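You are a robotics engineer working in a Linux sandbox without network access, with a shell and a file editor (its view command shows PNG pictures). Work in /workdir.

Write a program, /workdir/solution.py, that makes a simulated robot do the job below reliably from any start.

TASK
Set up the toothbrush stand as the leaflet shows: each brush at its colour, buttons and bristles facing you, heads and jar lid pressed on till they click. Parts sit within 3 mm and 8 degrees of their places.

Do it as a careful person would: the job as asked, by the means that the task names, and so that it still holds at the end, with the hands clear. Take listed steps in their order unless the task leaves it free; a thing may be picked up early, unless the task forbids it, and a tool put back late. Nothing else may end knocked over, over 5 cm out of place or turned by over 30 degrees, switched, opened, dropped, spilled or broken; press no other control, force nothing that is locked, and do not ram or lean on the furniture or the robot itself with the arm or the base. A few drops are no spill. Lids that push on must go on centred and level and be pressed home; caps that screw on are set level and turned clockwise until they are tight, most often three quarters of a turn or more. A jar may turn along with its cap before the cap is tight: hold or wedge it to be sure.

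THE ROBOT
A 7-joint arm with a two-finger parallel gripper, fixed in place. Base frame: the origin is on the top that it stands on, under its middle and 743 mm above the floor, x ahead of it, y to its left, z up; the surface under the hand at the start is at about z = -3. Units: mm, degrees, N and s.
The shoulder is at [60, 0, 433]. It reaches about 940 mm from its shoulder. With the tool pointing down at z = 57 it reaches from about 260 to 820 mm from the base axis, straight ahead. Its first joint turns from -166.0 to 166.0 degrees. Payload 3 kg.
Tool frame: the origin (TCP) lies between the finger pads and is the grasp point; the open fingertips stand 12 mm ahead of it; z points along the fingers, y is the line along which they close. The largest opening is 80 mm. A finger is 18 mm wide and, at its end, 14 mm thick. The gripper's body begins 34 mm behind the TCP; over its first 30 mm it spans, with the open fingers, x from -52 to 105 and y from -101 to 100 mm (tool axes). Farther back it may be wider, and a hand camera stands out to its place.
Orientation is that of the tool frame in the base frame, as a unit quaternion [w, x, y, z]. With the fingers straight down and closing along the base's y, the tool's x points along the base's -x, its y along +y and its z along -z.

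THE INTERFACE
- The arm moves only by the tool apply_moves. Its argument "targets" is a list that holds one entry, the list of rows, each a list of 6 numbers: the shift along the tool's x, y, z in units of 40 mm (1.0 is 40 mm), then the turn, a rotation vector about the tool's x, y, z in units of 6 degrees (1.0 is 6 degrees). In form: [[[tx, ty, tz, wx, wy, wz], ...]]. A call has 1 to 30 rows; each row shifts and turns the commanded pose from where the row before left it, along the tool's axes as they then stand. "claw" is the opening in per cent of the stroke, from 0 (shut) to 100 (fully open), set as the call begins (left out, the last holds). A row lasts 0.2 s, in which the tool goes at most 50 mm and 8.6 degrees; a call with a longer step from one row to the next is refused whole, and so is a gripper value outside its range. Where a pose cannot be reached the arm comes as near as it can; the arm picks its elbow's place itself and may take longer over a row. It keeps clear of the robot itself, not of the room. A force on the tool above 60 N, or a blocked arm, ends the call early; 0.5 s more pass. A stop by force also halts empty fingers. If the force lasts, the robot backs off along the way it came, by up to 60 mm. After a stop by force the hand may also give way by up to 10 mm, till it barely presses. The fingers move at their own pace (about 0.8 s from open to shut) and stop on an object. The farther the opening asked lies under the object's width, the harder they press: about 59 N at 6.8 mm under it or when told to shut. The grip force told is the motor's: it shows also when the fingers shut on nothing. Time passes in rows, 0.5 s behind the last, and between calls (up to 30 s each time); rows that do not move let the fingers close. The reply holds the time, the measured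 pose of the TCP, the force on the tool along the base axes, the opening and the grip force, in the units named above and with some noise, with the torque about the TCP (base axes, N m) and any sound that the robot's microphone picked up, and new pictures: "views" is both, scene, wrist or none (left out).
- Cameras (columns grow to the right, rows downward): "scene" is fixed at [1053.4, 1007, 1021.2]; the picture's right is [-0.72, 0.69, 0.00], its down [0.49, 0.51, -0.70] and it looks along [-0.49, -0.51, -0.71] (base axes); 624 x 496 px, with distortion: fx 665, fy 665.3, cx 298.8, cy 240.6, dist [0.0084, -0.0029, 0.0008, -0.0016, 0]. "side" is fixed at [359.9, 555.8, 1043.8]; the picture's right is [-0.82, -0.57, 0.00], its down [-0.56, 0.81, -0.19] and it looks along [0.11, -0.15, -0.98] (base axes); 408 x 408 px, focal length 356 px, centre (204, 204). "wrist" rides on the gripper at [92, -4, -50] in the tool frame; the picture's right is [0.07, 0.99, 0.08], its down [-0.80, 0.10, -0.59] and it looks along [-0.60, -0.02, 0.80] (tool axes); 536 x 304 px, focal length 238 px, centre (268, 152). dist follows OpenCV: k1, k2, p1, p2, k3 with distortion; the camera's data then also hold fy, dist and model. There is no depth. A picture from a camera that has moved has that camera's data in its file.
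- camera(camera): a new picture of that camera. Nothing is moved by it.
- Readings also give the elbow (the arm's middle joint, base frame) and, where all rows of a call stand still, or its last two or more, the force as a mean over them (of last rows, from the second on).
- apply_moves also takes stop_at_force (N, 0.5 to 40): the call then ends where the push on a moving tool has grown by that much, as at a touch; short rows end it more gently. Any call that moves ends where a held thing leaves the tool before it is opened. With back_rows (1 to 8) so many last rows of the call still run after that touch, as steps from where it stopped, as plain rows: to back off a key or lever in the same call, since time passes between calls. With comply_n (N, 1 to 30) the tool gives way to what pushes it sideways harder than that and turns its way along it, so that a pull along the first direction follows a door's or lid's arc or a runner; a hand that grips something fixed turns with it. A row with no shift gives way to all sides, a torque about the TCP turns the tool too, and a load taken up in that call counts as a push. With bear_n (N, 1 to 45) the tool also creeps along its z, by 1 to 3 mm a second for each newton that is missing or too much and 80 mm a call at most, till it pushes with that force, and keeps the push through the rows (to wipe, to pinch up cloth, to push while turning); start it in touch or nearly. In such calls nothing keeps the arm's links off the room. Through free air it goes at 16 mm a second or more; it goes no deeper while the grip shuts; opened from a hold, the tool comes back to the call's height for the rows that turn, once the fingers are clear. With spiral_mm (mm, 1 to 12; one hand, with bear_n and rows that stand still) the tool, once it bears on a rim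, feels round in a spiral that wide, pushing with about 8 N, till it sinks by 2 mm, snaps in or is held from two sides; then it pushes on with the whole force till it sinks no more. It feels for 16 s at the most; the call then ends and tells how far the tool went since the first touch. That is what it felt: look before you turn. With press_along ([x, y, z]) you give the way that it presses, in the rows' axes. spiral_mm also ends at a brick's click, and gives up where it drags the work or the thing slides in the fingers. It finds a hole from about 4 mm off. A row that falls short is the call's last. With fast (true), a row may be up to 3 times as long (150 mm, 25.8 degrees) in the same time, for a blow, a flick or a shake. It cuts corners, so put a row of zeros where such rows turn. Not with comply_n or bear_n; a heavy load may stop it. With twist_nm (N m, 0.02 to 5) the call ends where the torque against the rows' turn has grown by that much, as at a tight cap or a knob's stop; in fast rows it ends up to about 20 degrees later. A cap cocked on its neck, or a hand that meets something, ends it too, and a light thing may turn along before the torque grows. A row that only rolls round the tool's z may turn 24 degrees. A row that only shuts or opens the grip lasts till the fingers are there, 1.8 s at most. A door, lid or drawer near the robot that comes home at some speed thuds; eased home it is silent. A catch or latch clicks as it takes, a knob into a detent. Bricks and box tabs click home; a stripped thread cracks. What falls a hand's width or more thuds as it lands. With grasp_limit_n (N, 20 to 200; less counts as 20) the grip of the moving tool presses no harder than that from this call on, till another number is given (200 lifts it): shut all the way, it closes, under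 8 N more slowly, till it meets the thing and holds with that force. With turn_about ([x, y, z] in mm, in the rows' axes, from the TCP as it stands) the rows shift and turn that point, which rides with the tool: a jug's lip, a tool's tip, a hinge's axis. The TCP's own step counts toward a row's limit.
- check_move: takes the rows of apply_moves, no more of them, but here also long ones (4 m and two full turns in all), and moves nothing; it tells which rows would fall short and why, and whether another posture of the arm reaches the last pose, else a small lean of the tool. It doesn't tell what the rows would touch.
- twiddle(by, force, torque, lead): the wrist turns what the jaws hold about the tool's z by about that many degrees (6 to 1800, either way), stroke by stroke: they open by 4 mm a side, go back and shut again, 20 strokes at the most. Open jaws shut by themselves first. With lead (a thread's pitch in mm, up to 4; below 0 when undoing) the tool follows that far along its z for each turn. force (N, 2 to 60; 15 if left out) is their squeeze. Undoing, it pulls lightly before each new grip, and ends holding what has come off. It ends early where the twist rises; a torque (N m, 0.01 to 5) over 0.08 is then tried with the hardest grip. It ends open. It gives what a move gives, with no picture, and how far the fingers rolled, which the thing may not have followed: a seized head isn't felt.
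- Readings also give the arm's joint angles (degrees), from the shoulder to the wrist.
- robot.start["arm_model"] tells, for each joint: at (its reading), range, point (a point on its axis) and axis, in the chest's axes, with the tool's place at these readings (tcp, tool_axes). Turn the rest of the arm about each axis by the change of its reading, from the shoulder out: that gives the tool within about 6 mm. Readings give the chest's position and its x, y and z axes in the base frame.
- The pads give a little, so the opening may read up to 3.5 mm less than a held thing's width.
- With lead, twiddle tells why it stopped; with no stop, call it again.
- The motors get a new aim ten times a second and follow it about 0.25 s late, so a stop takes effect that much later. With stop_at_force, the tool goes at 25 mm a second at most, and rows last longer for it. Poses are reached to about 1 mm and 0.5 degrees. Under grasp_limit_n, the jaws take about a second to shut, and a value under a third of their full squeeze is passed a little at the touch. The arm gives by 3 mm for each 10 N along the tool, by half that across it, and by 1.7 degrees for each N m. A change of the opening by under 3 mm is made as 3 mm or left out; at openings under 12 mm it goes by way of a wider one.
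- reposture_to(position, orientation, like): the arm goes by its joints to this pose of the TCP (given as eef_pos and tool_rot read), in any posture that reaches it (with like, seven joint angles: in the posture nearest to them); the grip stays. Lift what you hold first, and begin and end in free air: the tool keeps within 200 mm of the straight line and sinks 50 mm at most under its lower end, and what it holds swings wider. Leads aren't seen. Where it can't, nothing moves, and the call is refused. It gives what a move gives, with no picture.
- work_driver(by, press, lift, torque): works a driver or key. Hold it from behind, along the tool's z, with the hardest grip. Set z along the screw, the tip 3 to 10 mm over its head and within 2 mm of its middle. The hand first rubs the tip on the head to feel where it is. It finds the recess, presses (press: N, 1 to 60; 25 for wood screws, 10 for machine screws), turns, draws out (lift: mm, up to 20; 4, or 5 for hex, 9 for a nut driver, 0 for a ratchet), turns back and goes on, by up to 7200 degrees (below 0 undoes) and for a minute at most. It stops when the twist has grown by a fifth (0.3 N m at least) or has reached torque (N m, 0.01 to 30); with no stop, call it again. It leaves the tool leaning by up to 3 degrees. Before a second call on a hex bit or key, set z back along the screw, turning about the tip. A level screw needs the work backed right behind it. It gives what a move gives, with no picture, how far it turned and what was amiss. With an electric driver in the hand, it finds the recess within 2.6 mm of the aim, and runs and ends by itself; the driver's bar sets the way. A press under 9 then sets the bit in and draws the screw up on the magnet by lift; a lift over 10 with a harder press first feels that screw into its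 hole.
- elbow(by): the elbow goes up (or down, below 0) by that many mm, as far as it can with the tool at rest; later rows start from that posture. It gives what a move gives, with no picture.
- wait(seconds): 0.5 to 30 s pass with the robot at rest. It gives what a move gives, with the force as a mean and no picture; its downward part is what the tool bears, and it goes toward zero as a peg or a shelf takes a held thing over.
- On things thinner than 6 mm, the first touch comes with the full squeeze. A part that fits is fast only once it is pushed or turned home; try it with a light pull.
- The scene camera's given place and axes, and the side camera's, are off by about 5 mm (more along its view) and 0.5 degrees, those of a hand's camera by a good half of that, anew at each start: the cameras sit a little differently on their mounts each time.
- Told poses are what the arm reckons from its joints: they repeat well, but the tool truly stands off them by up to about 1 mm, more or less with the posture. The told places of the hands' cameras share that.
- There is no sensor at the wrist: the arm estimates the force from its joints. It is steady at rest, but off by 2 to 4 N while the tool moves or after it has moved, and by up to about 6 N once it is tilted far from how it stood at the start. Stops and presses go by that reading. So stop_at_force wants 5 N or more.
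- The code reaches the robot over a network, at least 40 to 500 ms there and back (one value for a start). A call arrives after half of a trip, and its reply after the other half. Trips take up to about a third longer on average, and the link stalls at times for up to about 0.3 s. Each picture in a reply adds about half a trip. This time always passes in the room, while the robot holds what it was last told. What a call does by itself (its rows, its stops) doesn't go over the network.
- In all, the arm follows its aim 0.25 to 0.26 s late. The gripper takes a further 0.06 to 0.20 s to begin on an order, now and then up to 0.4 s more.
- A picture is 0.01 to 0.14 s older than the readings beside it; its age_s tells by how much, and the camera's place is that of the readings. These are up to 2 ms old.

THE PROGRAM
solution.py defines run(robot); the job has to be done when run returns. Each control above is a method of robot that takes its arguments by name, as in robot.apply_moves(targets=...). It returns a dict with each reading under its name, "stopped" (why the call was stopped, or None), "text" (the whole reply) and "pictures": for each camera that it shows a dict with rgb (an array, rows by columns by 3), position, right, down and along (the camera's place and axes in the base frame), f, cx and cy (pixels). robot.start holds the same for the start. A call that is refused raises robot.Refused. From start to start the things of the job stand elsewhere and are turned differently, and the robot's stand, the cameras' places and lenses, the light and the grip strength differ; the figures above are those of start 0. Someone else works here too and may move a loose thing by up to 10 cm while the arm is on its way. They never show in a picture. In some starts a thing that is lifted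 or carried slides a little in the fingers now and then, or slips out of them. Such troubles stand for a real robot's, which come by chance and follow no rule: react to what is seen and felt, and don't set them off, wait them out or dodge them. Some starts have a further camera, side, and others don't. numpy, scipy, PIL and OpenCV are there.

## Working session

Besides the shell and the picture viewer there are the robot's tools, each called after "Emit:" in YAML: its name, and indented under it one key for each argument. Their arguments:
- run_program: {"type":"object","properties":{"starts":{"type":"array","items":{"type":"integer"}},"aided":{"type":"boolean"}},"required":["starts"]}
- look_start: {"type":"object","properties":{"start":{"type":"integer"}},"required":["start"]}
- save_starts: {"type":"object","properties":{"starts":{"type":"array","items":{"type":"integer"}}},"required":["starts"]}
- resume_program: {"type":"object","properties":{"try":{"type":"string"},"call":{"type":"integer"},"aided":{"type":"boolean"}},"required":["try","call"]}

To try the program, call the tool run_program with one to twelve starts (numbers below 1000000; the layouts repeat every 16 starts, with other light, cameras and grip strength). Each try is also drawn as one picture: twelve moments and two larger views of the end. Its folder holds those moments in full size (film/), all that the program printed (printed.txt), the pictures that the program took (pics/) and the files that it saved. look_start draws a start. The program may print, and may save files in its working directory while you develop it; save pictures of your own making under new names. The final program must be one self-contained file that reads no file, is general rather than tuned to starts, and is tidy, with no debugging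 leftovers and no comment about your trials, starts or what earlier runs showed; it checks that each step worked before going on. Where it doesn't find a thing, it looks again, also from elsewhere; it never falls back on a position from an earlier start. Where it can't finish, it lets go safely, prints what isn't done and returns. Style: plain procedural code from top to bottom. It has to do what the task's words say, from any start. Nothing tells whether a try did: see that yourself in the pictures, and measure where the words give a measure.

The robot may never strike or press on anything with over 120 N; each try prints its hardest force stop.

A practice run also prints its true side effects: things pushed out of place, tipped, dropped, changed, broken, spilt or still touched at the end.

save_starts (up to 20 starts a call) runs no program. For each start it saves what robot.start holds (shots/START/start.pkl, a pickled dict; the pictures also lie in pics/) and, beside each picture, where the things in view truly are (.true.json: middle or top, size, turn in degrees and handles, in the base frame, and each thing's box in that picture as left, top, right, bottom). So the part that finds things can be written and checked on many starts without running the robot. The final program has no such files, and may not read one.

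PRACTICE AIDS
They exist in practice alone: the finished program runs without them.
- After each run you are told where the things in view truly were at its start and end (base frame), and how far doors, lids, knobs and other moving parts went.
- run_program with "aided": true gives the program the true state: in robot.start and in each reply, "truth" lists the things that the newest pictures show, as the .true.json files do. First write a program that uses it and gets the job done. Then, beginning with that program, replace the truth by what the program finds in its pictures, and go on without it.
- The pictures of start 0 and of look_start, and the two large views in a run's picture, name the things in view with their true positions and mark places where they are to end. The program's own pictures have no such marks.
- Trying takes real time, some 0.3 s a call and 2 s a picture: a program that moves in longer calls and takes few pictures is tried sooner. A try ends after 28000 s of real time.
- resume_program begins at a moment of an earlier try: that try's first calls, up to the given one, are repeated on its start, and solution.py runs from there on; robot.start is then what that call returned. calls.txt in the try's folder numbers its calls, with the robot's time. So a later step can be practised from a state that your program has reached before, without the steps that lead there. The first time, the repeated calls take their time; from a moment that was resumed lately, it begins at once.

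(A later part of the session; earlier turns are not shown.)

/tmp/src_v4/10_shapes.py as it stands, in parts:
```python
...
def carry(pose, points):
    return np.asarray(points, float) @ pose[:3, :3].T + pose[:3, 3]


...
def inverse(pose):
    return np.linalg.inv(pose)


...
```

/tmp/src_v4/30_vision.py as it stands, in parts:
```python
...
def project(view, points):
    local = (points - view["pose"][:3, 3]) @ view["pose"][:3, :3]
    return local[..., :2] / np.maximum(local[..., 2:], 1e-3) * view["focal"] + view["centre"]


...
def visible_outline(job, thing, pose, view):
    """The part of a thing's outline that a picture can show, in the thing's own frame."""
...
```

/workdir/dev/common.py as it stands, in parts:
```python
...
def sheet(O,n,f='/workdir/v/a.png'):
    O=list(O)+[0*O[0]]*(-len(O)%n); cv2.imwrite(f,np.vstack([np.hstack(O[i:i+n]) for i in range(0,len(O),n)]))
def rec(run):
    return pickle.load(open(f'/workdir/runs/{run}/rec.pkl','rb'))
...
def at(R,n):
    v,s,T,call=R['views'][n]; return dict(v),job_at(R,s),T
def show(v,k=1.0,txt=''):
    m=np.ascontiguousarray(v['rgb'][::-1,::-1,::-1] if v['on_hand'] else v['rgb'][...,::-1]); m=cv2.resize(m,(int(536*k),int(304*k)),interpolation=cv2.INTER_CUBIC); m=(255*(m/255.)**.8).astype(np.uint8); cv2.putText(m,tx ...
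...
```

Emit:
run_program:
  starts: [49,50,52,53,55,56,58,59,60,61,62,63]
  aided: true

```text
start 49: the simulator could not run this start; take another

start 50: the program ran to its end; ended at 728 s after 325 calls; force stops 0; side effects: none; picture: runs/019_start50/film.png
truly, at the start (base frame, mm): toothbrush stand middle [462.0, 244.0, 16.0], turned 123.0 degrees; white brush rail middle [323.0, 422.0, 14.0], turned 34.0 degrees; red toothbrush handle middle [573.0, -25.0, 76.0], turned -108.0 degrees; red toothbrush head middle [652.0, -47.0, 43.0], turned 106.0 degrees; yellow toothbrush handle middle [605.0, -72.0, 76.0], turned -41.0 degrees; yellow toothbrush head middle [646.0, 21.0, 43.0], turned 110.0 degrees; green toothbrush handle middle [541.0, 23.0, 76.0], turned 95.0 degrees; green toothbrush head middle [689.0, -102.0, 43.0], turned 142.0 degrees; blue toothbrush handle middle [637.0, -119.0, 76.0], turned -17.0 degrees; blue toothbrush head middle [613.0, 82.0, 43.0], turned 105.0 degrees; teal rinsing cup middle [181.0, 497.0, 43.0], turned -37.0 degrees; pink toothpaste tube middle [226.0, 437.0, 62.0], turned 74.0 degrees; orange sand timer middle [273.0, 558.0, 42.0], turned -83.0 degrees; white floss pick jar middle [315.0, 489.0, 27.0], turned 49.0 degrees; bamboo jar lid middle [328.0, 558.0, 14.0], turned 89.0 degrees; brush stand leaflet middle [192.0, 141.0, 129.0], turned 122.0 degrees
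truly, at the end (base frame, mm): toothbrush stand middle [462.0, 244.0, 16.0], turned 123.0 degrees; white brush rail middle [432.0, 224.0, 21.0], turned 123.0 degrees; red toothbrush handle middle [479.0, 148.0, 84.0], turned 126.0 degrees; red toothbrush head middle [480.0, 149.0, 174.0], turned 123.0 degrees; yellow toothbrush handle middle [446.0, 198.0, 84.0], turned 121.0 degrees; yellow toothbrush head middle [448.0, 199.0, 174.0], turned 123.0 degrees; green toothbrush handle middle [415.0, 247.0, 84.0], turned 123.0 degrees; green toothbrush head middle [416.0, 248.0, 174.0], turned 123.0 degrees; blue toothbrush handle middle [382.0, 297.0, 84.0], turned 123.0 degrees; blue toothbrush head middle [384.0, 298.0, 174.0], turned 123.0 degrees; teal rinsing cup middle [540.0, 183.0, 51.0], turned -104.0 degrees; pink toothpaste tube middle [502.0, 241.0, 69.0], turned 123.0 degrees; orange sand timer middle [473.0, 288.0, 49.0], turned -17.0 degrees; white floss pick jar middle [438.0, 340.0, 34.0], turned 141.0 degrees; bamboo jar lid middle [438.0, 340.0, 57.0], turned 62.0 degrees; brush stand leaflet middle [192.0, 141.0, 129.0], turned 122.0 degrees
The stand is set up.
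WORST xy,z,yaw,tilt [1.5 1.4 3.  0. ]
calls 325 pics 77 cpu 85

start 52: the program ran to its end; ended at 910 s after 383 calls; force stops 0; side effects: none; picture: runs/019_start52/film.png
truly, at the start (base frame, mm): toothbrush stand middle [329.0, 354.0, 13.0], turned 134.0 degrees; white brush rail middle [265.0, 626.0, 12.0], turned 61.0 degrees; red toothbrush handle middle [591.0, 89.0, 70.0], turned 124.0 degrees; red toothbrush head middle [686.0, 101.0, 39.0], turned 162.0 degrees; yellow toothbrush handle middle [558.0, 132.0, 70.0], turned 21.0 degrees; yellow toothbrush head middle [619.0, 163.0, 39.0], turned 125.0 degrees; green toothbrush handle middle [624.0, 45.0, 70.0], turned 29.0 degrees; green toothbrush head middle [627.0, 113.0, 39.0], turned 131.0 degrees; blue toothbrush handle middle [525.0, 176.0, 70.0], turned -177.0 degrees; blue toothbrush head middle [589.0, 209.0, 39.0], turned 120.0 degrees; teal rinsing cup middle [109.0, 639.0, 39.0], turned 73.0 degrees; pink toothpaste tube middle [193.0, 604.0, 57.0], turned -146.0 degrees; orange sand timer middle [144.0, 705.0, 38.0], turned -34.0 degrees; white floss pick jar middle [221.0, 701.0, 24.0], turned 173.0 degrees; bamboo jar lid middle [177.0, 752.0, 12.0], turned 141.0 degrees; brush stand leaflet middle [140.0, 194.0, 126.0], turned 129.0 degrees
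truly, at the end (base frame, mm): toothbrush stand middle [328.0, 355.0, 13.0], turned 134.0 degrees; white brush rail middle [303.0, 332.0, 18.0], turned 134.0 degrees; red toothbrush handle middle [360.0, 270.0, 78.0], turned 136.0 degrees; red toothbrush head middle [361.0, 271.0, 164.0], turned 134.0 degrees; yellow toothbrush handle middle [321.0, 310.0, 78.0], turned 134.0 degrees; yellow toothbrush head middle [322.0, 311.0, 164.0], turned 133.0 degrees; green toothbrush handle middle [282.0, 349.0, 78.0], turned 136.0 degrees; green toothbrush head middle [283.0, 351.0, 164.0], turned 136.0 degrees; blue toothbrush handle middle [242.0, 391.0, 78.0], turned 135.0 degrees; blue toothbrush head middle [244.0, 392.0, 164.0], turned 134.0 degrees; teal rinsing cup middle [412.0, 312.0, 46.0], turned 38.0 degrees; pink toothpaste tube middle [366.0, 360.0, 63.0], turned -46.0 degrees; orange sand timer middle [330.0, 399.0, 45.0], turned 12.0 degrees; white floss pick jar middle [288.0, 441.0, 30.0], turned -152.0 degrees; bamboo jar lid middle [288.0, 441.0, 52.0], turned 52.0 degrees; brush stand leaflet middle [140.0, 194.0, 126.0], turned 129.0 degrees
Setback: the lid slipped out of the fingers
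Setback: the lid is not where it was
The stand is set up.
WORST xy,z,yaw,tilt [1.5 1.1 2.  0. ]
calls 383 pics 85 cpu 104

start 53: the program ran to its end; ended at 817 s after 338 calls; force stops 0; side effects: none; picture: runs/019_start53/film.png
truly, at the start (base frame, mm): toothbrush stand middle [361.0, 321.0, 12.0], turned 152.0 degrees; white brush rail middle [154.0, 547.0, 11.0], turned 26.0 degrees; red toothbrush handle middle [645.0, 93.0, 72.0], turned -78.0 degrees; red toothbrush head middle [667.0, 160.0, 39.0], turned -179.0 degrees; yellow toothbrush handle middle [502.0, 182.0, 72.0], turned 177.0 degrees; yellow toothbrush head middle [618.0, 183.0, 39.0], turned 156.0 degrees; green toothbrush handle middle [597.0, 123.0, 72.0], turned -32.0 degrees; green toothbrush head middle [590.0, 229.0, 39.0], turned 149.0 degrees; blue toothbrush handle middle [550.0, 152.0, 72.0], turned -116.0 degrees; blue toothbrush head middle [529.0, 228.0, 39.0], turned 136.0 degrees; teal rinsing cup middle [60.0, 646.0, 39.0], turned -109.0 degrees; pink toothpaste tube middle [90.0, 579.0, 57.0], turned 154.0 degrees; orange sand timer middle [120.0, 696.0, 38.0], turned -168.0 degrees; white floss pick jar middle [139.0, 617.0, 23.0], turned 111.0 degrees; bamboo jar lid middle [158.0, 735.0, 11.0], turned -165.0 degrees; rinsing things board middle [126.0, 620.0, -2.0], turned 125.0 degrees
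truly, at the end (base frame, mm): toothbrush stand middle [360.0, 321.0, 12.0], turned 152.0 degrees; white brush rail middle [344.0, 290.0, 18.0], turned 152.0 degrees; red toothbrush handle middle [419.0, 246.0, 79.0], turned 152.0 degrees; red toothbrush head middle [420.0, 248.0, 168.0], turned 153.0 degrees; yellow toothbrush handle middle [369.0, 274.0, 79.0], turned 151.0 degrees; yellow toothbrush head middle [370.0, 276.0, 168.0], turned 151.0 degrees; green toothbrush handle middle [317.0, 301.0, 79.0], turned 151.0 degrees; green toothbrush head middle [318.0, 303.0, 168.0], turned 153.0 degrees; blue toothbrush handle middle [265.0, 329.0, 79.0], turned 153.0 degrees; blue toothbrush head middle [266.0, 330.0, 168.0], turned 151.0 degrees; teal rinsing cup middle [457.0, 308.0, 47.0], turned 163.0 degrees; pink toothpaste tube middle [396.0, 338.0, 64.0], turned 152.0 degrees; orange sand timer middle [348.0, 365.0, 45.0], turned -46.0 degrees; white floss pick jar middle [295.0, 393.0, 31.0], turned -167.0 degrees; bamboo jar lid middle [295.0, 393.0, 53.0], turned -32.0 degrees; brush stand leaflet middle [135.0, 226.0, 126.0], turned 134.0 degrees
The stand is set up.
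WORST xy,z,yaw,tilt [2.4 0.7 1.  0. ]
calls 338 pics 75 cpu 86

start 55: the program ran to its end; ended at 712 s after 328 calls; force stops 0; side effects: none; picture: runs/019_start55/film.png
truly, at the start (base frame, mm): toothbrush stand middle [466.0, 294.0, 17.0], turned 121.0 degrees; white brush rail middle [267.0, 476.0, 16.0], turned 35.0 degrees; red toothbrush handle middle [568.0, 117.0, 75.0], turned -47.0 degrees; red toothbrush head middle [648.0, 105.0, 43.0], turned 94.0 degrees; yellow toothbrush handle middle [601.0, 74.0, 75.0], turned -69.0 degrees; yellow toothbrush head middle [734.0, 40.0, 43.0], turned 120.0 degrees; green toothbrush handle middle [668.0, -10.0, 75.0], turned 116.0 degrees; green toothbrush head middle [610.0, 151.0, 43.0], turned 123.0 degrees; blue toothbrush handle middle [635.0, 32.0, 75.0], turned -101.0 degrees; blue toothbrush head middle [689.0, 105.0, 43.0], turned 124.0 degrees; teal rinsing cup middle [167.0, 587.0, 43.0], turned -117.0 degrees; pink toothpaste tube middle [202.0, 525.0, 61.0], turned -113.0 degrees; orange sand timer middle [242.0, 628.0, 42.0], turned -166.0 degrees; white floss pick jar middle [251.0, 560.0, 28.0], turned -74.0 degrees; bamboo jar lid middle [289.0, 653.0, 16.0], turned -175.0 degrees; toothbrush board middle [640.0, 71.0, 9.0], turned 128.0 degrees
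truly, at the end (base frame, mm): toothbrush stand middle [466.0, 294.0, 17.0], turned 121.0 degrees; white brush rail middle [437.0, 276.0, 23.0], turned 120.0 degrees; red toothbrush handle middle [478.0, 203.0, 82.0], turned 120.0 degrees; red toothbrush head middle [479.0, 204.0, 167.0], turned 120.0 degrees; yellow toothbrush handle middle [449.0, 251.0, 82.0], turned 121.0 degrees; yellow toothbrush head middle [450.0, 252.0, 167.0], turned 120.0 degrees; green toothbrush handle middle [421.0, 299.0, 82.0], turned 118.0 degrees; green toothbrush head middle [423.0, 300.0, 167.0], turned 119.0 degrees; blue toothbrush handle middle [393.0, 347.0, 82.0], turned 122.0 degrees; blue toothbrush head middle [395.0, 348.0, 167.0], turned 119.0 degrees; teal rinsing cup middle [537.0, 234.0, 50.0], turned -177.0 degrees; pink toothpaste tube middle [504.0, 290.0, 68.0], turned -59.0 degrees; orange sand timer middle [478.0, 336.0, 49.0], turned -92.0 degrees; white floss pick jar middle [448.0, 385.0, 35.0], turned -94.0 degrees; bamboo jar lid middle [448.0, 385.0, 57.0], turned -174.0 degrees; brush stand leaflet middle [319.0, 66.0, 132.0], turned 127.0 degrees
The stand is set up.
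WORST xy,z,yaw,tilt [1.8 1.4 3.  0. ]
calls 328 pics 74 cpu 90

start 56: the program ran to its end; ended at 794 s after 367 calls; force stops 0; side effects: none; picture: runs/019_start56/film.png
truly, at the start (base frame, mm): toothbrush stand middle [389.0, 370.0, 11.0], turned 145.0 degrees; white brush rail middle [260.0, 576.0, 10.0], turned 49.0 degrees; red toothbrush handle middle [525.0, 182.0, 71.0], turned 120.0 degrees; red toothbrush head middle [659.0, 129.0, 38.0], turned 135.0 degrees; yellow toothbrush handle middle [633.0, 53.0, 71.0], turned 156.0 degrees; yellow toothbrush head middle [701.0, 114.0, 38.0], turned 152.0 degrees; green toothbrush handle middle [597.0, 96.0, 71.0], turned -54.0 degrees; green toothbrush head middle [613.0, 213.0, 38.0], turned 141.0 degrees; blue toothbrush handle middle [561.0, 139.0, 71.0], turned -130.0 degrees; blue toothbrush head middle [579.0, 215.0, 38.0], turned 80.0 degrees; teal rinsing cup middle [120.0, 631.0, 39.0], turned 130.0 degrees; pink toothpaste tube middle [189.0, 581.0, 56.0], turned -2.0 degrees; orange sand timer middle [141.0, 688.0, 37.0], turned 64.0 degrees; white floss pick jar middle [218.0, 657.0, 23.0], turned 54.0 degrees; bamboo jar lid middle [233.0, 728.0, 10.0], turned 27.0 degrees; brush stand leaflet middle [157.0, 258.0, 125.0], turned 135.0 degrees
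truly, at the end (base frame, mm): toothbrush stand middle [389.0, 370.0, 11.0], turned 145.0 degrees; white brush rail middle [370.0, 341.0, 17.0], turned 145.0 degrees; red toothbrush handle middle [439.0, 289.0, 78.0], turned 145.0 degrees; red toothbrush head middle [440.0, 291.0, 167.0], turned 145.0 degrees; yellow toothbrush handle middle [391.0, 322.0, 78.0], turned 144.0 degrees; yellow toothbrush head middle [393.0, 324.0, 167.0], turned 146.0 degrees; green toothbrush handle middle [344.0, 356.0, 78.0], turned 143.0 degrees; green toothbrush head middle [346.0, 358.0, 167.0], turned 146.0 degrees; blue toothbrush handle middle [296.0, 388.0, 78.0], turned 146.0 degrees; blue toothbrush head middle [298.0, 390.0, 167.0], turned 146.0 degrees; teal rinsing cup middle [483.0, 344.0, 46.0], turned 36.0 degrees; pink toothpaste tube middle [427.0, 383.0, 63.0], turned -35.0 degrees; orange sand timer middle [382.0, 414.0, 44.0], turned 179.0 degrees; white floss pick jar middle [333.0, 448.0, 30.0], turned 139.0 degrees; bamboo jar lid middle [333.0, 448.0, 52.0], turned 141.0 degrees; brush stand leaflet middle [157.0, 258.0, 125.0], turned 135.0 degrees
Setback: the green handle slipped out of the fingers
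The stand is set up.
WORST xy,z,yaw,tilt [1.5 0.7 2.  0. ]
calls 367 pics 84 cpu 88

start 58: the program ran to its end; ended at 776 s after 329 calls; force stops 0; side effects: none; picture: runs/019_start58/film.png
truly, at the start (base frame, mm): toothbrush stand middle [622.0, 269.0, 11.0], turned 158.0 degrees; white brush rail middle [397.0, 345.0, 9.0], turned 69.0 degrees; red toothbrush handle middle [875.0, -33.0, 73.0], turned -6.0 degrees; red toothbrush head middle [873.0, 78.0, 39.0], turned 128.0 degrees; yellow toothbrush handle middle [827.0, -1.0, 73.0], turned -121.0 degrees; yellow toothbrush head middle [760.0, 148.0, 39.0], turned -180.0 degrees; green toothbrush handle middle [730.0, 61.0, 73.0], turned -25.0 degrees; green toothbrush head middle [904.0, 43.0, 39.0], turned 165.0 degrees; blue toothbrush handle middle [778.0, 30.0, 73.0], turned 22.0 degrees; blue toothbrush head middle [817.0, 72.0, 39.0], turned 146.0 degrees; teal rinsing cup middle [258.0, 357.0, 39.0], turned -35.0 degrees; pink toothpaste tube middle [333.0, 331.0, 57.0], turned 61.0 degrees; orange sand timer middle [283.0, 423.0, 37.0], turned -104.0 degrees; white floss pick jar middle [339.0, 388.0, 22.0], turned -97.0 degrees; bamboo jar lid middle [296.0, 480.0, 9.0], turned 123.0 degrees; rinsing things board middle [331.0, 370.0, -4.0], turned 159.0 degrees
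truly, at the end (base frame, mm): toothbrush stand middle [622.0, 270.0, 11.0], turned 158.0 degrees; white brush rail middle [609.0, 236.0, 17.0], turned 158.0 degrees; red toothbrush handle middle [692.0, 201.0, 81.0], turned 155.0 degrees; red toothbrush head middle [693.0, 203.0, 172.0], turned 159.0 degrees; yellow toothbrush handle middle [636.0, 223.0, 81.0], turned 157.0 degrees; yellow toothbrush head middle [637.0, 225.0, 172.0], turned 158.0 degrees; green toothbrush handle middle [580.0, 245.0, 81.0], turned 157.0 degrees; green toothbrush head middle [581.0, 247.0, 172.0], turned 158.0 degrees; blue toothbrush handle middle [524.0, 266.0, 81.0], turned 157.0 degrees; blue toothbrush head middle [525.0, 268.0, 172.0], turned 158.0 degrees; teal rinsing cup middle [723.0, 266.0, 47.0], turned 43.0 degrees; pink toothpaste tube middle [657.0, 292.0, 65.0], turned 160.0 degrees; orange sand timer middle [605.0, 313.0, 45.0], turned -40.0 degrees; white floss pick jar middle [546.0, 335.0, 30.0], turned 12.0 degrees; bamboo jar lid middle [546.0, 335.0, 53.0], turned 151.0 degrees; rinsing things board middle [331.0, 371.0, -4.0], turned 159.0 degrees
The stand is set up.
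WORST xy,z,yaw,tilt [1.7 0.8 3.  0. ]
calls 329 pics 74 cpu 123

start 59: the program ran to its end; ended at 1061 s after 437 calls; force stops 0; side effects: none; picture: runs/019_start59/film.png
truly, at the start (base frame, mm): toothbrush stand middle [483.0, 176.0, 15.0], turned 146.0 degrees; white brush rail middle [371.0, 399.0, 14.0], turned 61.0 degrees; red toothbrush handle middle [805.0, 1.0, 73.0], turned 46.0 degrees; red toothbrush head middle [776.0, 108.0, 41.0], turned 134.0 degrees; yellow toothbrush handle middle [759.0, 31.0, 73.0], turned -57.0 degrees; yellow toothbrush head middle [729.0, 120.0, 41.0], turned 158.0 degrees; green toothbrush handle middle [714.0, 61.0, 73.0], turned 135.0 degrees; green toothbrush head middle [827.0, 49.0, 41.0], turned 133.0 degrees; blue toothbrush handle middle [669.0, 90.0, 73.0], turned 61.0 degrees; blue toothbrush head middle [701.0, 133.0, 41.0], turned 123.0 degrees; teal rinsing cup middle [206.0, 408.0, 41.0], turned -158.0 degrees; pink toothpaste tube middle [277.0, 376.0, 59.0], turned 169.0 degrees; orange sand timer middle [253.0, 504.0, 40.0], turned 138.0 degrees; white floss pick jar middle [289.0, 437.0, 26.0], turned 48.0 degrees; bamboo jar lid middle [316.0, 534.0, 14.0], turned -68.0 degrees; brush stand leaflet middle [366.0, 1.0, 129.0], turned 149.0 degrees
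truly, at the end (base frame, mm): toothbrush stand middle [483.0, 176.0, 15.0], turned 146.0 degrees; white brush rail middle [464.0, 148.0, 21.0], turned 146.0 degrees; red toothbrush handle middle [532.0, 99.0, 80.0], turned 144.0 degrees; red toothbrush head middle [533.0, 101.0, 166.0], turned 145.0 degrees; yellow toothbrush handle middle [485.0, 131.0, 80.0], turned 146.0 degrees; yellow toothbrush head middle [486.0, 133.0, 166.0], turned 145.0 degrees; green toothbrush handle middle [438.0, 162.0, 80.0], turned 144.0 degrees; green toothbrush head middle [439.0, 163.0, 166.0], turned 146.0 degrees; blue toothbrush handle middle [392.0, 192.0, 80.0], turned 145.0 degrees; blue toothbrush head middle [393.0, 194.0, 166.0], turned 146.0 degrees; teal rinsing cup middle [574.0, 153.0, 48.0], turned -93.0 degrees; pink toothpaste tube middle [520.0, 189.0, 66.0], turned 143.0 degrees; orange sand timer middle [476.0, 219.0, 47.0], turned 133.0 degrees; white floss pick jar middle [427.0, 253.0, 33.0], turned 43.0 degrees; bamboo jar lid middle [427.0, 253.0, 54.0], turned -71.0 degrees; brush stand leaflet middle [366.0, 1.0, 129.0], turned 149.0 degrees
Setback: the green handle is turned by 4 degrees
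The stand is set up.
WORST xy,z,yaw,tilt [2.1 0.6 3.  0. ]
calls 437 pics 85 cpu 105

start 60: the program ran to its end; ended at 741 s after 347 calls; force stops 0; side effects: none; picture: runs/019_start60/film.png
truly, at the start (base frame, mm): toothbrush stand middle [482.0, 161.0, 17.0], turned 118.0 degrees; white brush rail middle [392.0, 479.0, 16.0], turned 51.0 degrees; red toothbrush handle middle [650.0, -92.0, 75.0], turned 11.0 degrees; red toothbrush head middle [699.0, -80.0, 44.0], turned 121.0 degrees; yellow toothbrush handle middle [678.0, -138.0, 75.0], turned -83.0 degrees; yellow toothbrush head middle [647.0, 51.0, 44.0], turned 128.0 degrees; green toothbrush handle middle [592.0, 1.0, 75.0], turned 137.0 degrees; green toothbrush head middle [733.0, -93.0, 44.0], turned 133.0 degrees; blue toothbrush handle middle [605.0, -70.0, 75.0], turned 42.0 degrees; blue toothbrush head middle [670.0, 3.0, 44.0], turned 142.0 degrees; teal rinsing cup middle [244.0, 518.0, 43.0], turned 176.0 degrees; pink toothpaste tube middle [302.0, 465.0, 61.0], turned -174.0 degrees; orange sand timer middle [312.0, 573.0, 42.0], turned -82.0 degrees; white floss pick jar middle [353.0, 549.0, 28.0], turned 67.0 degrees; bamboo jar lid middle [384.0, 619.0, 16.0], turned -149.0 degrees; brush stand leaflet middle [213.0, 169.0, 131.0], turned 127.0 degrees
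truly, at the end (base frame, mm): toothbrush stand middle [486.0, 166.0, 17.0], turned 116.0 degrees; white brush rail middle [455.0, 150.0, 23.0], turned 116.0 degrees; red toothbrush handle middle [490.0, 73.0, 83.0], turned 117.0 degrees; red toothbrush head middle [492.0, 74.0, 169.0], turned 116.0 degrees; yellow toothbrush handle middle [466.0, 123.0, 83.0], turned 116.0 degrees; yellow toothbrush head middle [468.0, 124.0, 169.0], turned 116.0 degrees; green toothbrush handle middle [441.0, 174.0, 83.0], turned 115.0 degrees; green toothbrush head middle [443.0, 175.0, 169.0], turned 116.0 degrees; blue toothbrush handle middle [416.0, 225.0, 83.0], turned 115.0 degrees; blue toothbrush head middle [418.0, 226.0, 169.0], turned 115.0 degrees; teal rinsing cup middle [553.0, 99.0, 51.0], turned 71.0 degrees; pink toothpaste tube middle [523.0, 158.0, 68.0], turned -64.0 degrees; orange sand timer middle [500.0, 205.0, 49.0], turned -124.0 degrees; white floss pick jar middle [474.0, 259.0, 35.0], turned 91.0 degrees; bamboo jar lid middle [474.0, 259.0, 57.0], turned -168.0 degrees; brush stand leaflet middle [213.0, 169.0, 131.0], turned 127.0 degrees
The stand is set up.
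WORST xy,z,yaw,tilt [1.6 1.1 1.  0. ]
calls 347 pics 75 cpu 162

start 61: the program ran to its end; ended at 1431 s after 623 calls; force stops 0; side effects: none; picture: runs/019_start61/film.png
truly, at the start (base frame, mm): toothbrush stand middle [491.0, 290.0, 13.0], turned 103.0 degrees; white brush rail middle [302.0, 506.0, 10.0], turned -83.0 degrees; red toothbrush handle middle [837.0, 132.0, 72.0], turned -98.0 degrees; red toothbrush head middle [724.0, 274.0, 40.0], turned 174.0 degrees; yellow toothbrush handle middle [744.0, 193.0, 72.0], turned 35.0 degrees; yellow toothbrush head middle [766.0, 235.0, 40.0], turned 140.0 degrees; green toothbrush handle middle [790.0, 163.0, 72.0], turned -20.0 degrees; green toothbrush head middle [810.0, 222.0, 40.0], turned 159.0 degrees; blue toothbrush handle middle [697.0, 224.0, 72.0], turned -22.0 degrees; blue toothbrush head middle [882.0, 204.0, 40.0], turned 168.0 degrees; teal rinsing cup middle [182.0, 446.0, 39.0], turned -125.0 degrees; pink toothpaste tube middle [250.0, 457.0, 57.0], turned -12.0 degrees; orange sand timer middle [144.0, 485.0, 37.0], turned -50.0 degrees; white floss pick jar middle [209.0, 524.0, 23.0], turned -65.0 degrees; bamboo jar lid middle [166.0, 590.0, 10.0], turned -169.0 degrees; rinsing things board middle [232.0, 491.0, -2.0], turned -168.0 degrees
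truly, at the end (base frame, mm): toothbrush stand middle [491.0, 290.0, 13.0], turned 103.0 degrees; white brush rail middle [456.0, 282.0, 18.0], turned 103.0 degrees; red toothbrush handle middle [472.0, 197.0, 79.0], turned 103.0 degrees; red toothbrush head middle [474.0, 198.0, 168.0], turned 103.0 degrees; yellow toothbrush handle middle [461.0, 254.0, 79.0], turned 102.0 degrees; yellow toothbrush head middle [463.0, 254.0, 168.0], turned 102.0 degrees; green toothbrush handle middle [447.0, 310.0, 79.0], turned 103.0 degrees; green toothbrush head middle [449.0, 311.0, 168.0], turned 102.0 degrees; blue toothbrush handle middle [435.0, 367.0, 79.0], turned 105.0 degrees; blue toothbrush head middle [437.0, 368.0, 168.0], turned 106.0 degrees; teal rinsing cup middle [542.0, 209.0, 47.0], turned -112.0 degrees; pink toothpaste tube middle [527.0, 274.0, 65.0], turned -77.0 degrees; orange sand timer middle [516.0, 328.0, 45.0], turned -47.0 degrees; white floss pick jar middle [260.0, 496.0, 23.0], turned -78.0 degrees; bamboo jar lid middle [166.0, 590.0, 10.0], turned -169.0 degrees; rinsing things board middle [232.0, 491.0, -2.0], turned -168.0 degrees
Setback: the stand is not where it was
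Setback: the stand is not where it was
Setback: the stand is not where it was
Setback: the jar slipped out of the fingers
Setback: the stand is not where it was
Setback: the stand is not where it was
Setback: the jar is not where it was
Setback: the stand is not where it was
Setback: the stand is not where it was
Setback: the jar slipped out of the fingers
Setback: the stand is not where it was
Setback: the stand is not where it was
Setback: the stand is not where it was
Not fitted: jar, lid
WORST xy,z,yaw,tilt [264.9  34.6   3.    0. ] rail [0.3 1.7 0.  0. ] cup [1.3 1.7 0.  0. ] tube [0.3 1.7 0.  0. ] timer [1.4 1.7 0.  0. ] jar [264.9   6.3   0.    0. ] lid [132.9  34.6   0.    0. ]
calls 623 pics 142 cpu 191

start 62: the program ran to its end; ended at 818 s after 324 calls; force stops 0; side effects: none; picture: runs/019_start62/film.png
truly, at the start (base frame, mm): toothbrush stand middle [472.0, 322.0, 13.0], turned 168.0 degrees; white brush rail middle [268.0, 405.0, 12.0], turned 69.0 degrees; red toothbrush handle middle [731.0, 256.0, 71.0], turned -29.0 degrees; red toothbrush head middle [776.0, 310.0, 39.0], turned 162.0 degrees; yellow toothbrush handle middle [839.0, 238.0, 71.0], turned 115.0 degrees; yellow toothbrush head middle [714.0, 330.0, 39.0], turned 152.0 degrees; green toothbrush handle middle [678.0, 265.0, 71.0], turned 122.0 degrees; green toothbrush head middle [752.0, 332.0, 39.0], turned 176.0 degrees; blue toothbrush handle middle [785.0, 247.0, 71.0], turned 166.0 degrees; blue toothbrush head middle [851.0, 319.0, 39.0], turned 177.0 degrees; teal rinsing cup middle [113.0, 420.0, 40.0], turned -2.0 degrees; pink toothpaste tube middle [200.0, 412.0, 57.0], turned 167.0 degrees; orange sand timer middle [153.0, 502.0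, 38.0], turned 73.0 degrees; white floss pick jar middle [216.0, 467.0, 24.0], turned 164.0 degrees; bamboo jar lid middle [194.0, 524.0, 12.0], turned 38.0 degrees; brush stand leaflet middle [402.0, 73.0, 127.0], turned 162.0 degrees
truly, at the end (base frame, mm): toothbrush stand middle [472.0, 323.0, 13.0], turned 168.0 degrees; white brush rail middle [464.0, 289.0, 19.0], turned 168.0 degrees; red toothbrush handle middle [546.0, 270.0, 78.0], turned 167.0 degrees; red toothbrush head middle [546.0, 272.0, 164.0], turned 168.0 degrees; yellow toothbrush handle middle [492.0, 281.0, 78.0], turned 165.0 degrees; yellow toothbrush head middle [492.0, 283.0, 164.0], turned 168.0 degrees; green toothbrush handle middle [435.0, 291.0, 78.0], turned 168.0 degrees; green toothbrush head middle [436.0, 293.0, 164.0], turned 168.0 degrees; blue toothbrush handle middle [381.0, 304.0, 78.0], turned 166.0 degrees; blue toothbrush head middle [381.0, 306.0, 164.0], turned 169.0 degrees; teal rinsing cup middle [565.0, 335.0, 46.0], turned 7.0 degrees; pink toothpaste tube middle [500.0, 348.0, 64.0], turned 168.0 degrees; orange sand timer middle [449.0, 360.0, 45.0], turned 108.0 degrees; white floss pick jar middle [391.0, 372.0, 31.0], turned -58.0 degrees; bamboo jar lid middle [391.0, 372.0, 53.0], turned 76.0 degrees; rinsing things board middle [199.0, 439.0, 0.0], turned 162.0 degrees
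The stand is set up.
WORST xy,z,yaw,tilt [1.4 1.2 3.  0. ]
calls 324 pics 76 cpu 100

start 63: the program ran to its end; ended at 854 s after 266 calls; force stops 0; side effects: none; picture: runs/019_start63/film.png
truly, at the start (base frame, mm): toothbrush stand middle [458.0, 236.0, 15.0], turned -180.0 degrees; white brush rail middle [225.0, 338.0, 12.0], turned 108.0 degrees; red toothbrush handle middle [734.0, 238.0, 76.0], turned 35.0 degrees; red toothbrush head middle [843.0, 272.0, 43.0], turned 123.0 degrees; yellow toothbrush handle middle [681.0, 262.0, 76.0], turned 128.0 degrees; yellow toothbrush head middle [777.0, 298.0, 43.0], turned 157.0 degrees; green toothbrush handle middle [787.0, 214.0, 76.0], turned 48.0 degrees; green toothbrush head middle [876.0, 248.0, 43.0], turned 169.0 degrees; blue toothbrush handle middle [839.0, 191.0, 76.0], turned -42.0 degrees; blue toothbrush head middle [701.0, 333.0, 43.0], turned 161.0 degrees; teal rinsing cup middle [102.0, 294.0, 42.0], turned 20.0 degrees; pink toothpaste tube middle [171.0, 273.0, 60.0], turned 15.0 degrees; orange sand timer middle [79.0, 345.0, 40.0], turned -140.0 degrees; white floss pick jar middle [154.0, 355.0, 25.0], turned -8.0 degrees; bamboo jar lid middle [131.0, 427.0, 12.0], turned 119.0 degrees; rinsing things board middle [167.0, 336.0, 0.0], turned -174.0 degrees
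truly, at the end (base frame, mm): toothbrush stand middle [458.0, 237.0, 15.0], turned -179.0 degrees; white brush rail middle [458.0, 200.0, 21.0], turned -179.0 degrees; red toothbrush handle middle [548.0, 199.0, 84.0], turned 180.0 degrees; red toothbrush head middle [843.0, 272.0, 43.0], turned 123.0 degrees; yellow toothbrush handle middle [488.0, 198.0, 84.0], turned -179.0 degrees; yellow toothbrush head middle [777.0, 298.0, 43.0], turned 157.0 degrees; green toothbrush handle middle [429.0, 198.0, 84.0], turned 180.0 degrees; green toothbrush head middle [876.0, 248.0, 43.0], turned 169.0 degrees; blue toothbrush handle middle [684.0, 96.0, 7.0], turned 92.0 degrees; blue toothbrush head middle [701.0, 333.0, 43.0], turned 161.0 degrees; teal rinsing cup middle [102.0, 294.0, 42.0], turned 20.0 degrees; pink toothpaste tube middle [172.0, 274.0, 60.0], turned 15.0 degrees; orange sand timer middle [79.0, 345.0, 40.0], turned -140.0 degrees; white floss pick jar middle [155.0, 355.0, 25.0], turned -8.0 degrees; bamboo jar lid middle [131.0, 427.0, 12.0], turned 119.0 degrees; brush stand leaflet middle [486.0, -50.0, 127.0], turned -170.0 degrees
Setback: the blue handle slipped out of the fingers
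Setback: there is no room to grip the blue handle
Setback: there is no room to grip the blue handle
Setback: there is no room to grip the blue handle
Setback: there is no room to grip the blue handle
Setback: there is no room to grip the blue handle
Setback: there is no room to grip the blue handle
Setback: there is no room to grip the blue handle
Setback: there is no room to grip the blue handle
Setback: there is no room to grip the blue handle
Setback: there is no room to grip the blue handle
Setback: there is no room to grip the blue handle
Not fitted: blue handle, red head, yellow head, green head, blue head, cup, tube, timer, jar, lid
WORST xy,z,yaw,tilt [450.6 132.2  89.   91. ] blue handle [330.8  26.   89.   91. ] red head [303.4 132.2  58.    0. ] yellow head [305.1 132.2  24.    0. ] green head [449.6 132.2  12.    0. ] blue head [235.4 106.2  20.    0. ] cup [450.6   7.8   0.    0. ] tube [310.2   7.8  14.    0. ] timer [354.9   7.8   0.    0. ] jar [225.4   7.8   0.    0. ] lid [75.9 35.7  0.   0. ]
calls 266 pics 76 cpu 187
```

```bash
cd /workdir; grep -E '!!|fit stand|plan jar' runs/019_start61/log.txt | sed 's/  */ /g' | cut -c1-200 | head -40
```

```text
 41 fit stand (v16) P[490.9 290.6 -7.2 y102.9 t0.0] -> P[491.6 290.4 -7.1 y102.9 t0.0] 0.53 TRUE[491 290 -7 y103 t0]
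 240 fit stand (v56) P[491.6 290.4 -7.1 y102.9 t0.0] -> P[490.8 290.3 -7.1 y103.0 t0.0] 0.64 TRUE[491 290 -7 y103 t0]
 257 fit stand (v60) P[490.8 290.3 -7.1 y103.0 t0.0] -> P[490.7 290.7 -6.9 y103.1 t0.0] 0.57 TRUE[491 290 -7 y103 t0]
 267 plan jar P[208.7 523.7 2.3 y-0.1 t0.0] -> (jar T[-0.0 -0.0 39.9 s100.0 l20.0] P[500.8 387.1 9.4 y-66.9 t0.0] True) P[208.7 523.7 2.3 y-0.1 t0.0] TRUE[209 524 3 y-65 t0]
 276 fit stand (v64) P[490.7 290.7 -6.9 y103.1 t0.0] -> P[490.9 290.5 -6.6 y103.1 t0.0] 0.35 TRUE[491 290 -7 y103 t0]
 276 !! Trouble('the stand is not where it was')
 307 fit stand (v71) P[490.8 290.3 -6.9 y103.0 t0.0] -> P[491.4 290.0 -6.5 y102.8 t0.0] 0.41 TRUE[491 290 -7 y103 t0]
 320 fit stand (v72) P[491.4 290.0 -6.5 y102.8 t0.0] -> P[491.2 289.8 -6.3 y102.9 t0.0] 0.41 TRUE[491 290 -7 y103 t0]
 328 plan jar P[209.5 524.8 2.7 y-0.1 t0.8] -> (jar T[-0.0 0.0 33.9 s90.0 l28.0] P[501.7 386.2 10.0 y-47.1 t0.0] True) P[209.5 524.8 2.7 y-0.1 t0.8] TRUE[209 525 3 y-59 t0] 2s
 336 fit stand (v76) P[491.2 289.8 -6.3 y102.9 t0.0] -> P[491.6 290.0 -6.1 y102.8 t0.0] 0.35 TRUE[491 290 -7 y103 t0]
 336 !! Trouble('the stand is not where it was')
 356 plan jar P[210.2 527.7 2.8 y-0.2 t1.0] -> (jar T[-0.0 0.0 33.9 s90.0 l28.0] P[501.3 386.7 9.1 y-47.0 t0.0] True) P[210.2 527.7 2.8 y-0.2 t1.0] TRUE[210 528 3 y-59 t0] 2s
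 365 fit stand (v83) P[491.0 290.3 -7.2 y103.0 t0.0] -> P[491.1 290.1 -6.6 y102.9 t0.0] 0.29 TRUE[491 290 -7 y103 t0]
 365 !! Trouble('the stand is not where it was')
 388 plan jar P[211.9 530.5 2.6 y-0.1 t0.7] -> (jar T[-0.0 -0.0 33.9 s100.0 l28.0] P[501.4 386.7 9.1 y-57.0 t0.0] True) P[211.9 530.5 2.6 y-0.1 t0.7] TRUE[212 531 3 y-59 t0] 2s
 396 !! Trouble('the jar slipped out of the fingers')
 408 plan jar P[222.7 522.8 2.9 y-0.1 t0.0] -> (jar T[0.0 0.0 33.9 s0.0 l28.0] P[501.4 386.7 9.1 y53.0 t0.0] True) P[222.7 522.8 2.9 y-0.1 t0.0] TRUE[223 522 3 y-58 t0] 2s
 419 fit stand (v95) P[491.2 290.3 -7.2 y103.0 t0.0] -> P[491.4 289.9 -6.6 y102.9 t0.0] 0.36 TRUE[491 290 -7 y103 t0]
 419 !! Trouble('the stand is not where it was')
 442 plan jar P[223.7 523.6 3.0 y-0.2 t0.4] -> (jar T[0.0 0.0 33.9 s10.0 l28.0] P[501.3 386.9 9.1 y33.0 t0.0] True) P[223.7 523.6 3.0 y-0.2 t0.4] TRUE[224 524 3 y-58 t0] 2s
 452 fit stand (v102) P[491.0 290.5 -7.2 y103.0 t0.0] -> P[491.0 289.8 -6.7 y102.7 t0.0] 0.23 TRUE[491 290 -7 y103 t0]
 452 !! Trouble('the stand is not where it was')
 472 !! Trouble('the jar is not where it was')
 485 plan jar P[224.8 523.1 3.4 y-0.3 t0.5] -> (jar T[0.0 0.0 33.9 s0.0 l28.0] P[501.4 386.7 9.1 y43.0 t0.0] True) P[224.8 523.1 3.4 y-0.3 t0.5] TRUE[224 523 3 y-58 t0] 2s
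 495 fit stand (v113) P[491.1 290.3 -7.2 y103.0 t0.0] -> P[491.2 289.8 -6.5 y102.8 t0.0] 0.28 TRUE[491 290 -7 y103 t0]
 495 !! Trouble('the stand is not where it was')
 516 plan jar P[226.7 523.1 3.3 y-0.3 t0.6] -> (jar T[-0.0 -0.0 33.9 s100.0 l28.0] P[501.3 386.7 9.1 y-57.0 t0.0] True) P[226.7 523.1 3.3 y-0.3 t0.6] TRUE[226 523 3 y-58 t0] 2s
 525 fit stand (v120) P[491.0 290.3 -7.2 y103.0 t0.0] -> P[490.9 289.8 -6.7 y102.7 t0.0] 0.29 TRUE[491 290 -7 y103 t0]
 525 !! Trouble('the stand is not where it was')
 528 !! Trouble('the jar slipped out of the fingers')
 528 !! Trouble('the jar slipped out of the fingers')
 539 plan jar P[252.9 497.0 2.7 y-0.1 t0.0] -> (jar T[-0.0 -0.0 33.9 s-10.0 l28.0] P[501.3 386.7 9.1 y53.0 t0.0] True) P[252.9 497.0 2.7 y-0.1 t0.0] TRUE[253 496 3 y-72 t0] 3s
 548 fit stand (v126) P[491.0 290.3 -7.2 y103.0 t0.0] -> P[490.9 289.9 -6.6 y102.9 t0.0] 0.28 TRUE[491 290 -7 y103 t0]
 548 !! Trouble('the stand is not where it was')
 570 plan jar P[255.2 497.0 2.8 y-0.3 t0.3] -> (jar T[-0.0 -0.0 33.9 s-10.0 l28.0] P[501.1 386.7 9.1 y53.0 t0.0] True) P[255.2 497.0 2.8 y-0.3 t0.3] TRUE[255 497 3 y-73 t0] 3s
 580 fit stand (v133) P[490.8 290.3 -7.2 y103.0 t0.0] -> P[490.6 290.2 -6.7 y103.0 t0.0] 0.26 TRUE[491 290 -7 y103 t0]
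 580 !! Trouble('the stand is not where it was')
 601 plan jar P[257.3 497.3 3.1 y-0.3 t0.6] -> (jar T[-0.0 -0.0 33.9 s-10.0 l28.0] P[501.2 386.8 9.1 y53.0 t0.0] True) P[257.3 497.3 3.1 y-0.3 t0.6] TRUE[257 497 3 y-78 t0] 2s
 611 fit stand (v140) P[490.9 290.4 -7.2 y103.0 t0.0] -> P[491.0 289.9 -6.6 y102.9 t0.0] 0.27 TRUE[491 290 -7 y103 t0]
 611 !! Trouble('the stand is not where it was')
```

```bash
cd /workdir && grep -E '!!|search blue handle|plan blue' runs/019_start63/log.txt | sed 's/  */ /g' | cut -c1-200 | head -12
```

```text
 11 search blue handle 6 views (560.00) -> (0.44 P[825.9 160.1 6.0 y24.5 t0.0]) TRUE[839 191 5 y-42 t0]
 11 search blue handle 6 views (560.00) -> (0.44 P[825.9 160.1 6.0 y24.5 t0.0]) TRUE[839 191 5 y-42 t0]
 31 search blue handle 13 views (560.00) -> (0.83 P[839.0 190.2 5.0 y-6.5 t0.0]) TRUE[839 191 5 y-42 t0]
 112 plan blue handle P[839.1 189.9 5.0 y-41.2 t0.1] -> (blue handle T[0.0 0.0 110.2 s-160.0 l10.0] P[367.6 196.4 12.6 y-179.6 t0.0] True) P[839.1 189.9 5.0 y-41.2 t0.1] TRUE[839 191 5 y-42 t0]
 119 !! Trouble('the blue handle slipped out of the fingers')
 127 search blue handle 3 views (280) -> (0.11 P[728.8 97.7 -5.1 y2.3 t0.0]) TRUE[684 96 -13 y92 t91]
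 127 search blue handle 3 views (280 True) -> (0.93 P[754.7 99.7 9.1 y-62.2 t91.5]) TRUE[684 96 -13 y92 t91]
 130 plan blue handle P[754.4 99.1 9.1 y92.1 t91.5]
 130 !! Trouble('there is no room to grip the blue handle')
 142 plan blue handle P[754.6 99.1 9.0 y92.4 t91.1]
 142 !! Trouble('there is no room to grip the blue handle')
 155 plan blue handle P[754.8 99.4 8.5 y92.6 t90.8]
```

```bash
cd /workdir && cat > /tmp/c.py <<'E'
exec(open('/workdir/dev/common.py').read())
O=[]
def ov(job,th,v,k=1.3):
    m=show(v,k); P,_=visible_outline(job,th,th['pose'],v)
    for p in project(v,carry(th['pose'],P)): cv2.circle(m,(int((535.5-p[0])*k*8),int((303.5-p[1])*k*8)),4,(255,255,0),-1,cv2.LINE_AA,3)
    return m
R=rec('019_start61')
for n in (64,102):
    v,job,T=at(R,n); O+= [show(v,1.3),ov(job,job['things']['stand'],v)]
R=rec('019_start63'); st=[s for s in R['states'] if s[0]=='plan' and s[2]==130][0]
n=[i for i,x in enumerate(R['views']) if x[3]<=130][-1]
O+=[show(at(R,n)[0],1.3),show(at(R,n-1)[0],1.3)]
sheet(O,2)
E
python /tmp/c.py
```

```text
(no output)
```

View /workdir/v/a.png

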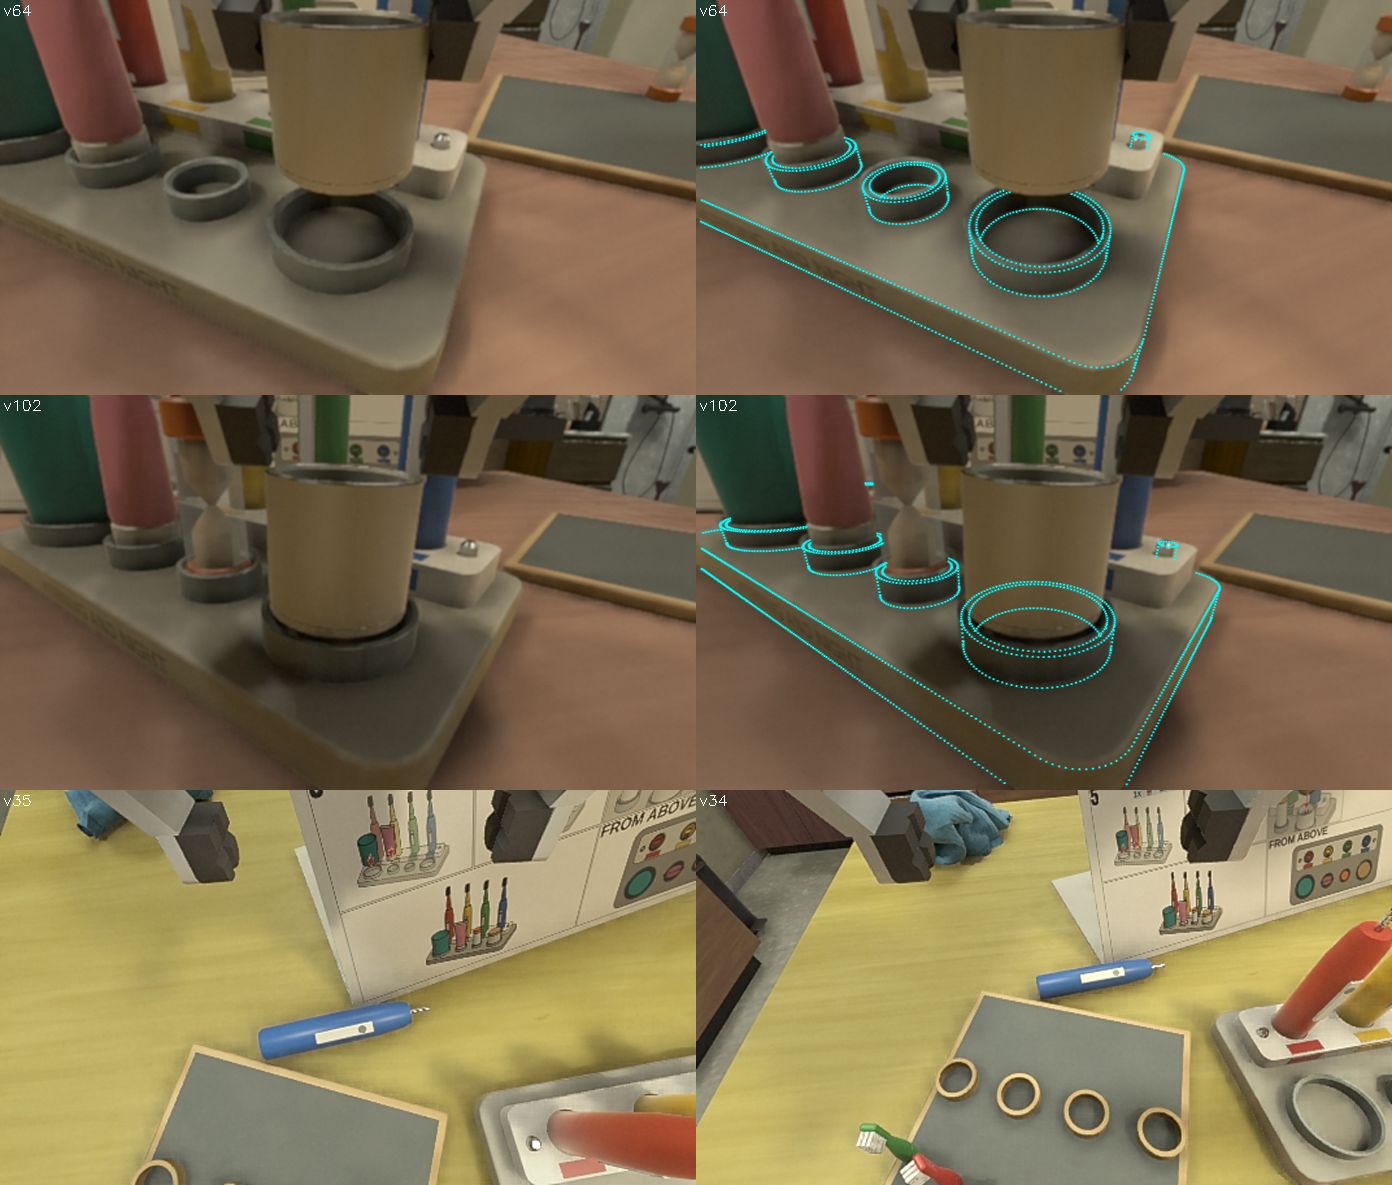

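```bash
cd /workdir && cat > /tmp/d.py <<'E'
exec(open('/workdir/dev/common.py').read())
import re
for d in sorted(glob.glob('/workdir/runs/01[6-9]_*')):
    run=os.path.basename(d)
    if not os.path.exists(d+'/rec.pkl'): continue
    R=rec(run); G=[]
    for v,s,T,c in R['views']:
        if v['on_hand']:
            g=np.linalg.norm(np.diff(cv2.blur(np.float32(v['rgb']),(1,3)),axis=1),axis=2); G.append([np.percentile(g,30),np.median(g),np.percentile(g,97),v['rgb'].mean()])
    L=open(d+'/log.txt').read(); S=[float(x) for x in re.findall(r'fit stand \(v\d+\).*\] ([\d.]+) TRUE',L)]
    st=R['states'][0][3]['things']['leaflet']; T=R['views'][12][2].get('brush stand leaflet')
    off=carry(inverse(st['pose']),T['centre'])[0]; hw=st['shape'][0]['levels'][0,2]
    print(run,np.median(G,0).round(1),'g50 range',np.percentile(np.array(G)[:,1],(3,97)).round(1),'stand %.2f %.2f'%(min(S,default=0),np.median(S)),'leaflet',T['size'],'spare %.0f %.0f'%(hw+off-max(T['size'][:2])/2,hw-off-max(T['size'][:2])/2))
E
python /tmp/d.py
```

```text
016_start32 [ 1.2  1.9 37.  88.6] g50 range [1.4 2.2] stand 0.70 0.81 leaflet [420.0, 193.0, 265.0] spare 46 36
016_start33 [ 0.8  1.4 21.3 89.2] g50 range [1.  1.8] stand 0.59 0.60 leaflet [420.0, 193.0, 265.0] spare -13 74
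016_start35 [  2.1   3.2  25.7 120.5] g50 range [2.9 3.7] stand 0.61 0.61 leaflet [420.0, 193.0, 265.0] spare 42 57
016_start36 [  1.2   1.8  20.8 105.1] g50 range [1.5 2.1] stand 0.56 0.59 leaflet [420.0, 193.0, 265.0] spare 33 34
016_start40 [ 0.9  1.5 22.3 94.3] g50 range [1.2 1.8] stand 0.50 0.58 leaflet [420.0, 193.0, 265.0] spare 62 24
016_start44 [  1.2   1.9  28.3 108.3] g50 range [1.6 2.3] stand 0.65 0.67 leaflet [420.0, 193.0, 265.0] spare 111 23
017_start33 [ 0.8  1.4 23.1 90.8] g50 range [1.  1.8] stand 0.63 0.70 leaflet [420.0, 193.0, 265.0] spare 36 93
017_start35 [  2.2   3.3  31.1 123.1] g50 range [3.1 3.7] stand 0.62 0.62 leaflet [420.0, 193.0, 265.0] spare 42 56
017_start38 [  1.9   2.9  34.5 106.1] g50 range [2.4 3.3] stand 0.66 0.72 leaflet [420.0, 193.0, 265.0] spare 47 100
017_start41 [ 2.2  3.3 23.8 99.6] g50 range [3.  3.6] stand 0.53 0.60 leaflet [420.0, 193.0, 265.0] spare 16 80
017_start45 [ 1.4  2.1 21.2 92.7] g50 range [1.8 2.4] stand 0.49 0.59 leaflet [420.0, 193.0, 265.0] spare 47 36
018_start48 [  1.7   2.5  29.7 100.3] g50 range [2.1 3. ] stand 0.70 0.75 leaflet [420.0, 193.0, 265.0] spare 49 34
018_start51 [  1.4   2.1  27.  113.4] g50 range [1.6 2.5] stand 0.60 0.66 leaflet [420.0, 193.0, 265.0] spare 41 78
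018_start54 [  1.5   2.4  23.4 104.6] g50 range [2.  2.8] stand 0.57 0.68 leaflet [420.0, 193.0, 265.0] spare 41 225
018_start57 [  1.4   2.1  30.  114.8] g50 range [1.7 2.6] stand 0.62 0.70 leaflet [420.0, 193.0, 265.0] spare 31 104
019_start50 [ 1.   1.5 24.5 91.5] g50 range [1.2 1.9] stand 0.60 0.69 leaflet [420.0, 193.0, 265.0] spare 112 21
019_start52 [ 1.   1.6 24.1 98. ] g50 range [1.2 1.9] stand 0.48 0.57 leaflet [420.0, 193.0, 265.0] spare 84 58
019_start53 [  2.    3.1  34.5 118.9] g50 range [2.7 3.6] stand 0.67 0.76 leaflet [420.0, 193.0, 265.0] spare 47 29
019_start55 [ 1.1  1.7 26.2 97. ] g50 range [1.4 2.1] stand 0.67 0.71 leaflet [420.0, 193.0, 265.0] spare 31 103
019_start56 [  1.4   2.2  32.7 117.4] g50 range [1.8 2.8] stand 0.68 0.73 leaflet [420.0, 193.0, 265.0] spare 45 14Traceback (most recent call last):
  File "/tmp/d.py", line 12, in <module>
    off=carry(inverse(st['pose']),T['centre'])[0]; hw=st['shape'][0]['levels'][0,2]
                                  ~^^^^^^^^^^
TypeError: 'NoneType' object is not subscriptable
```

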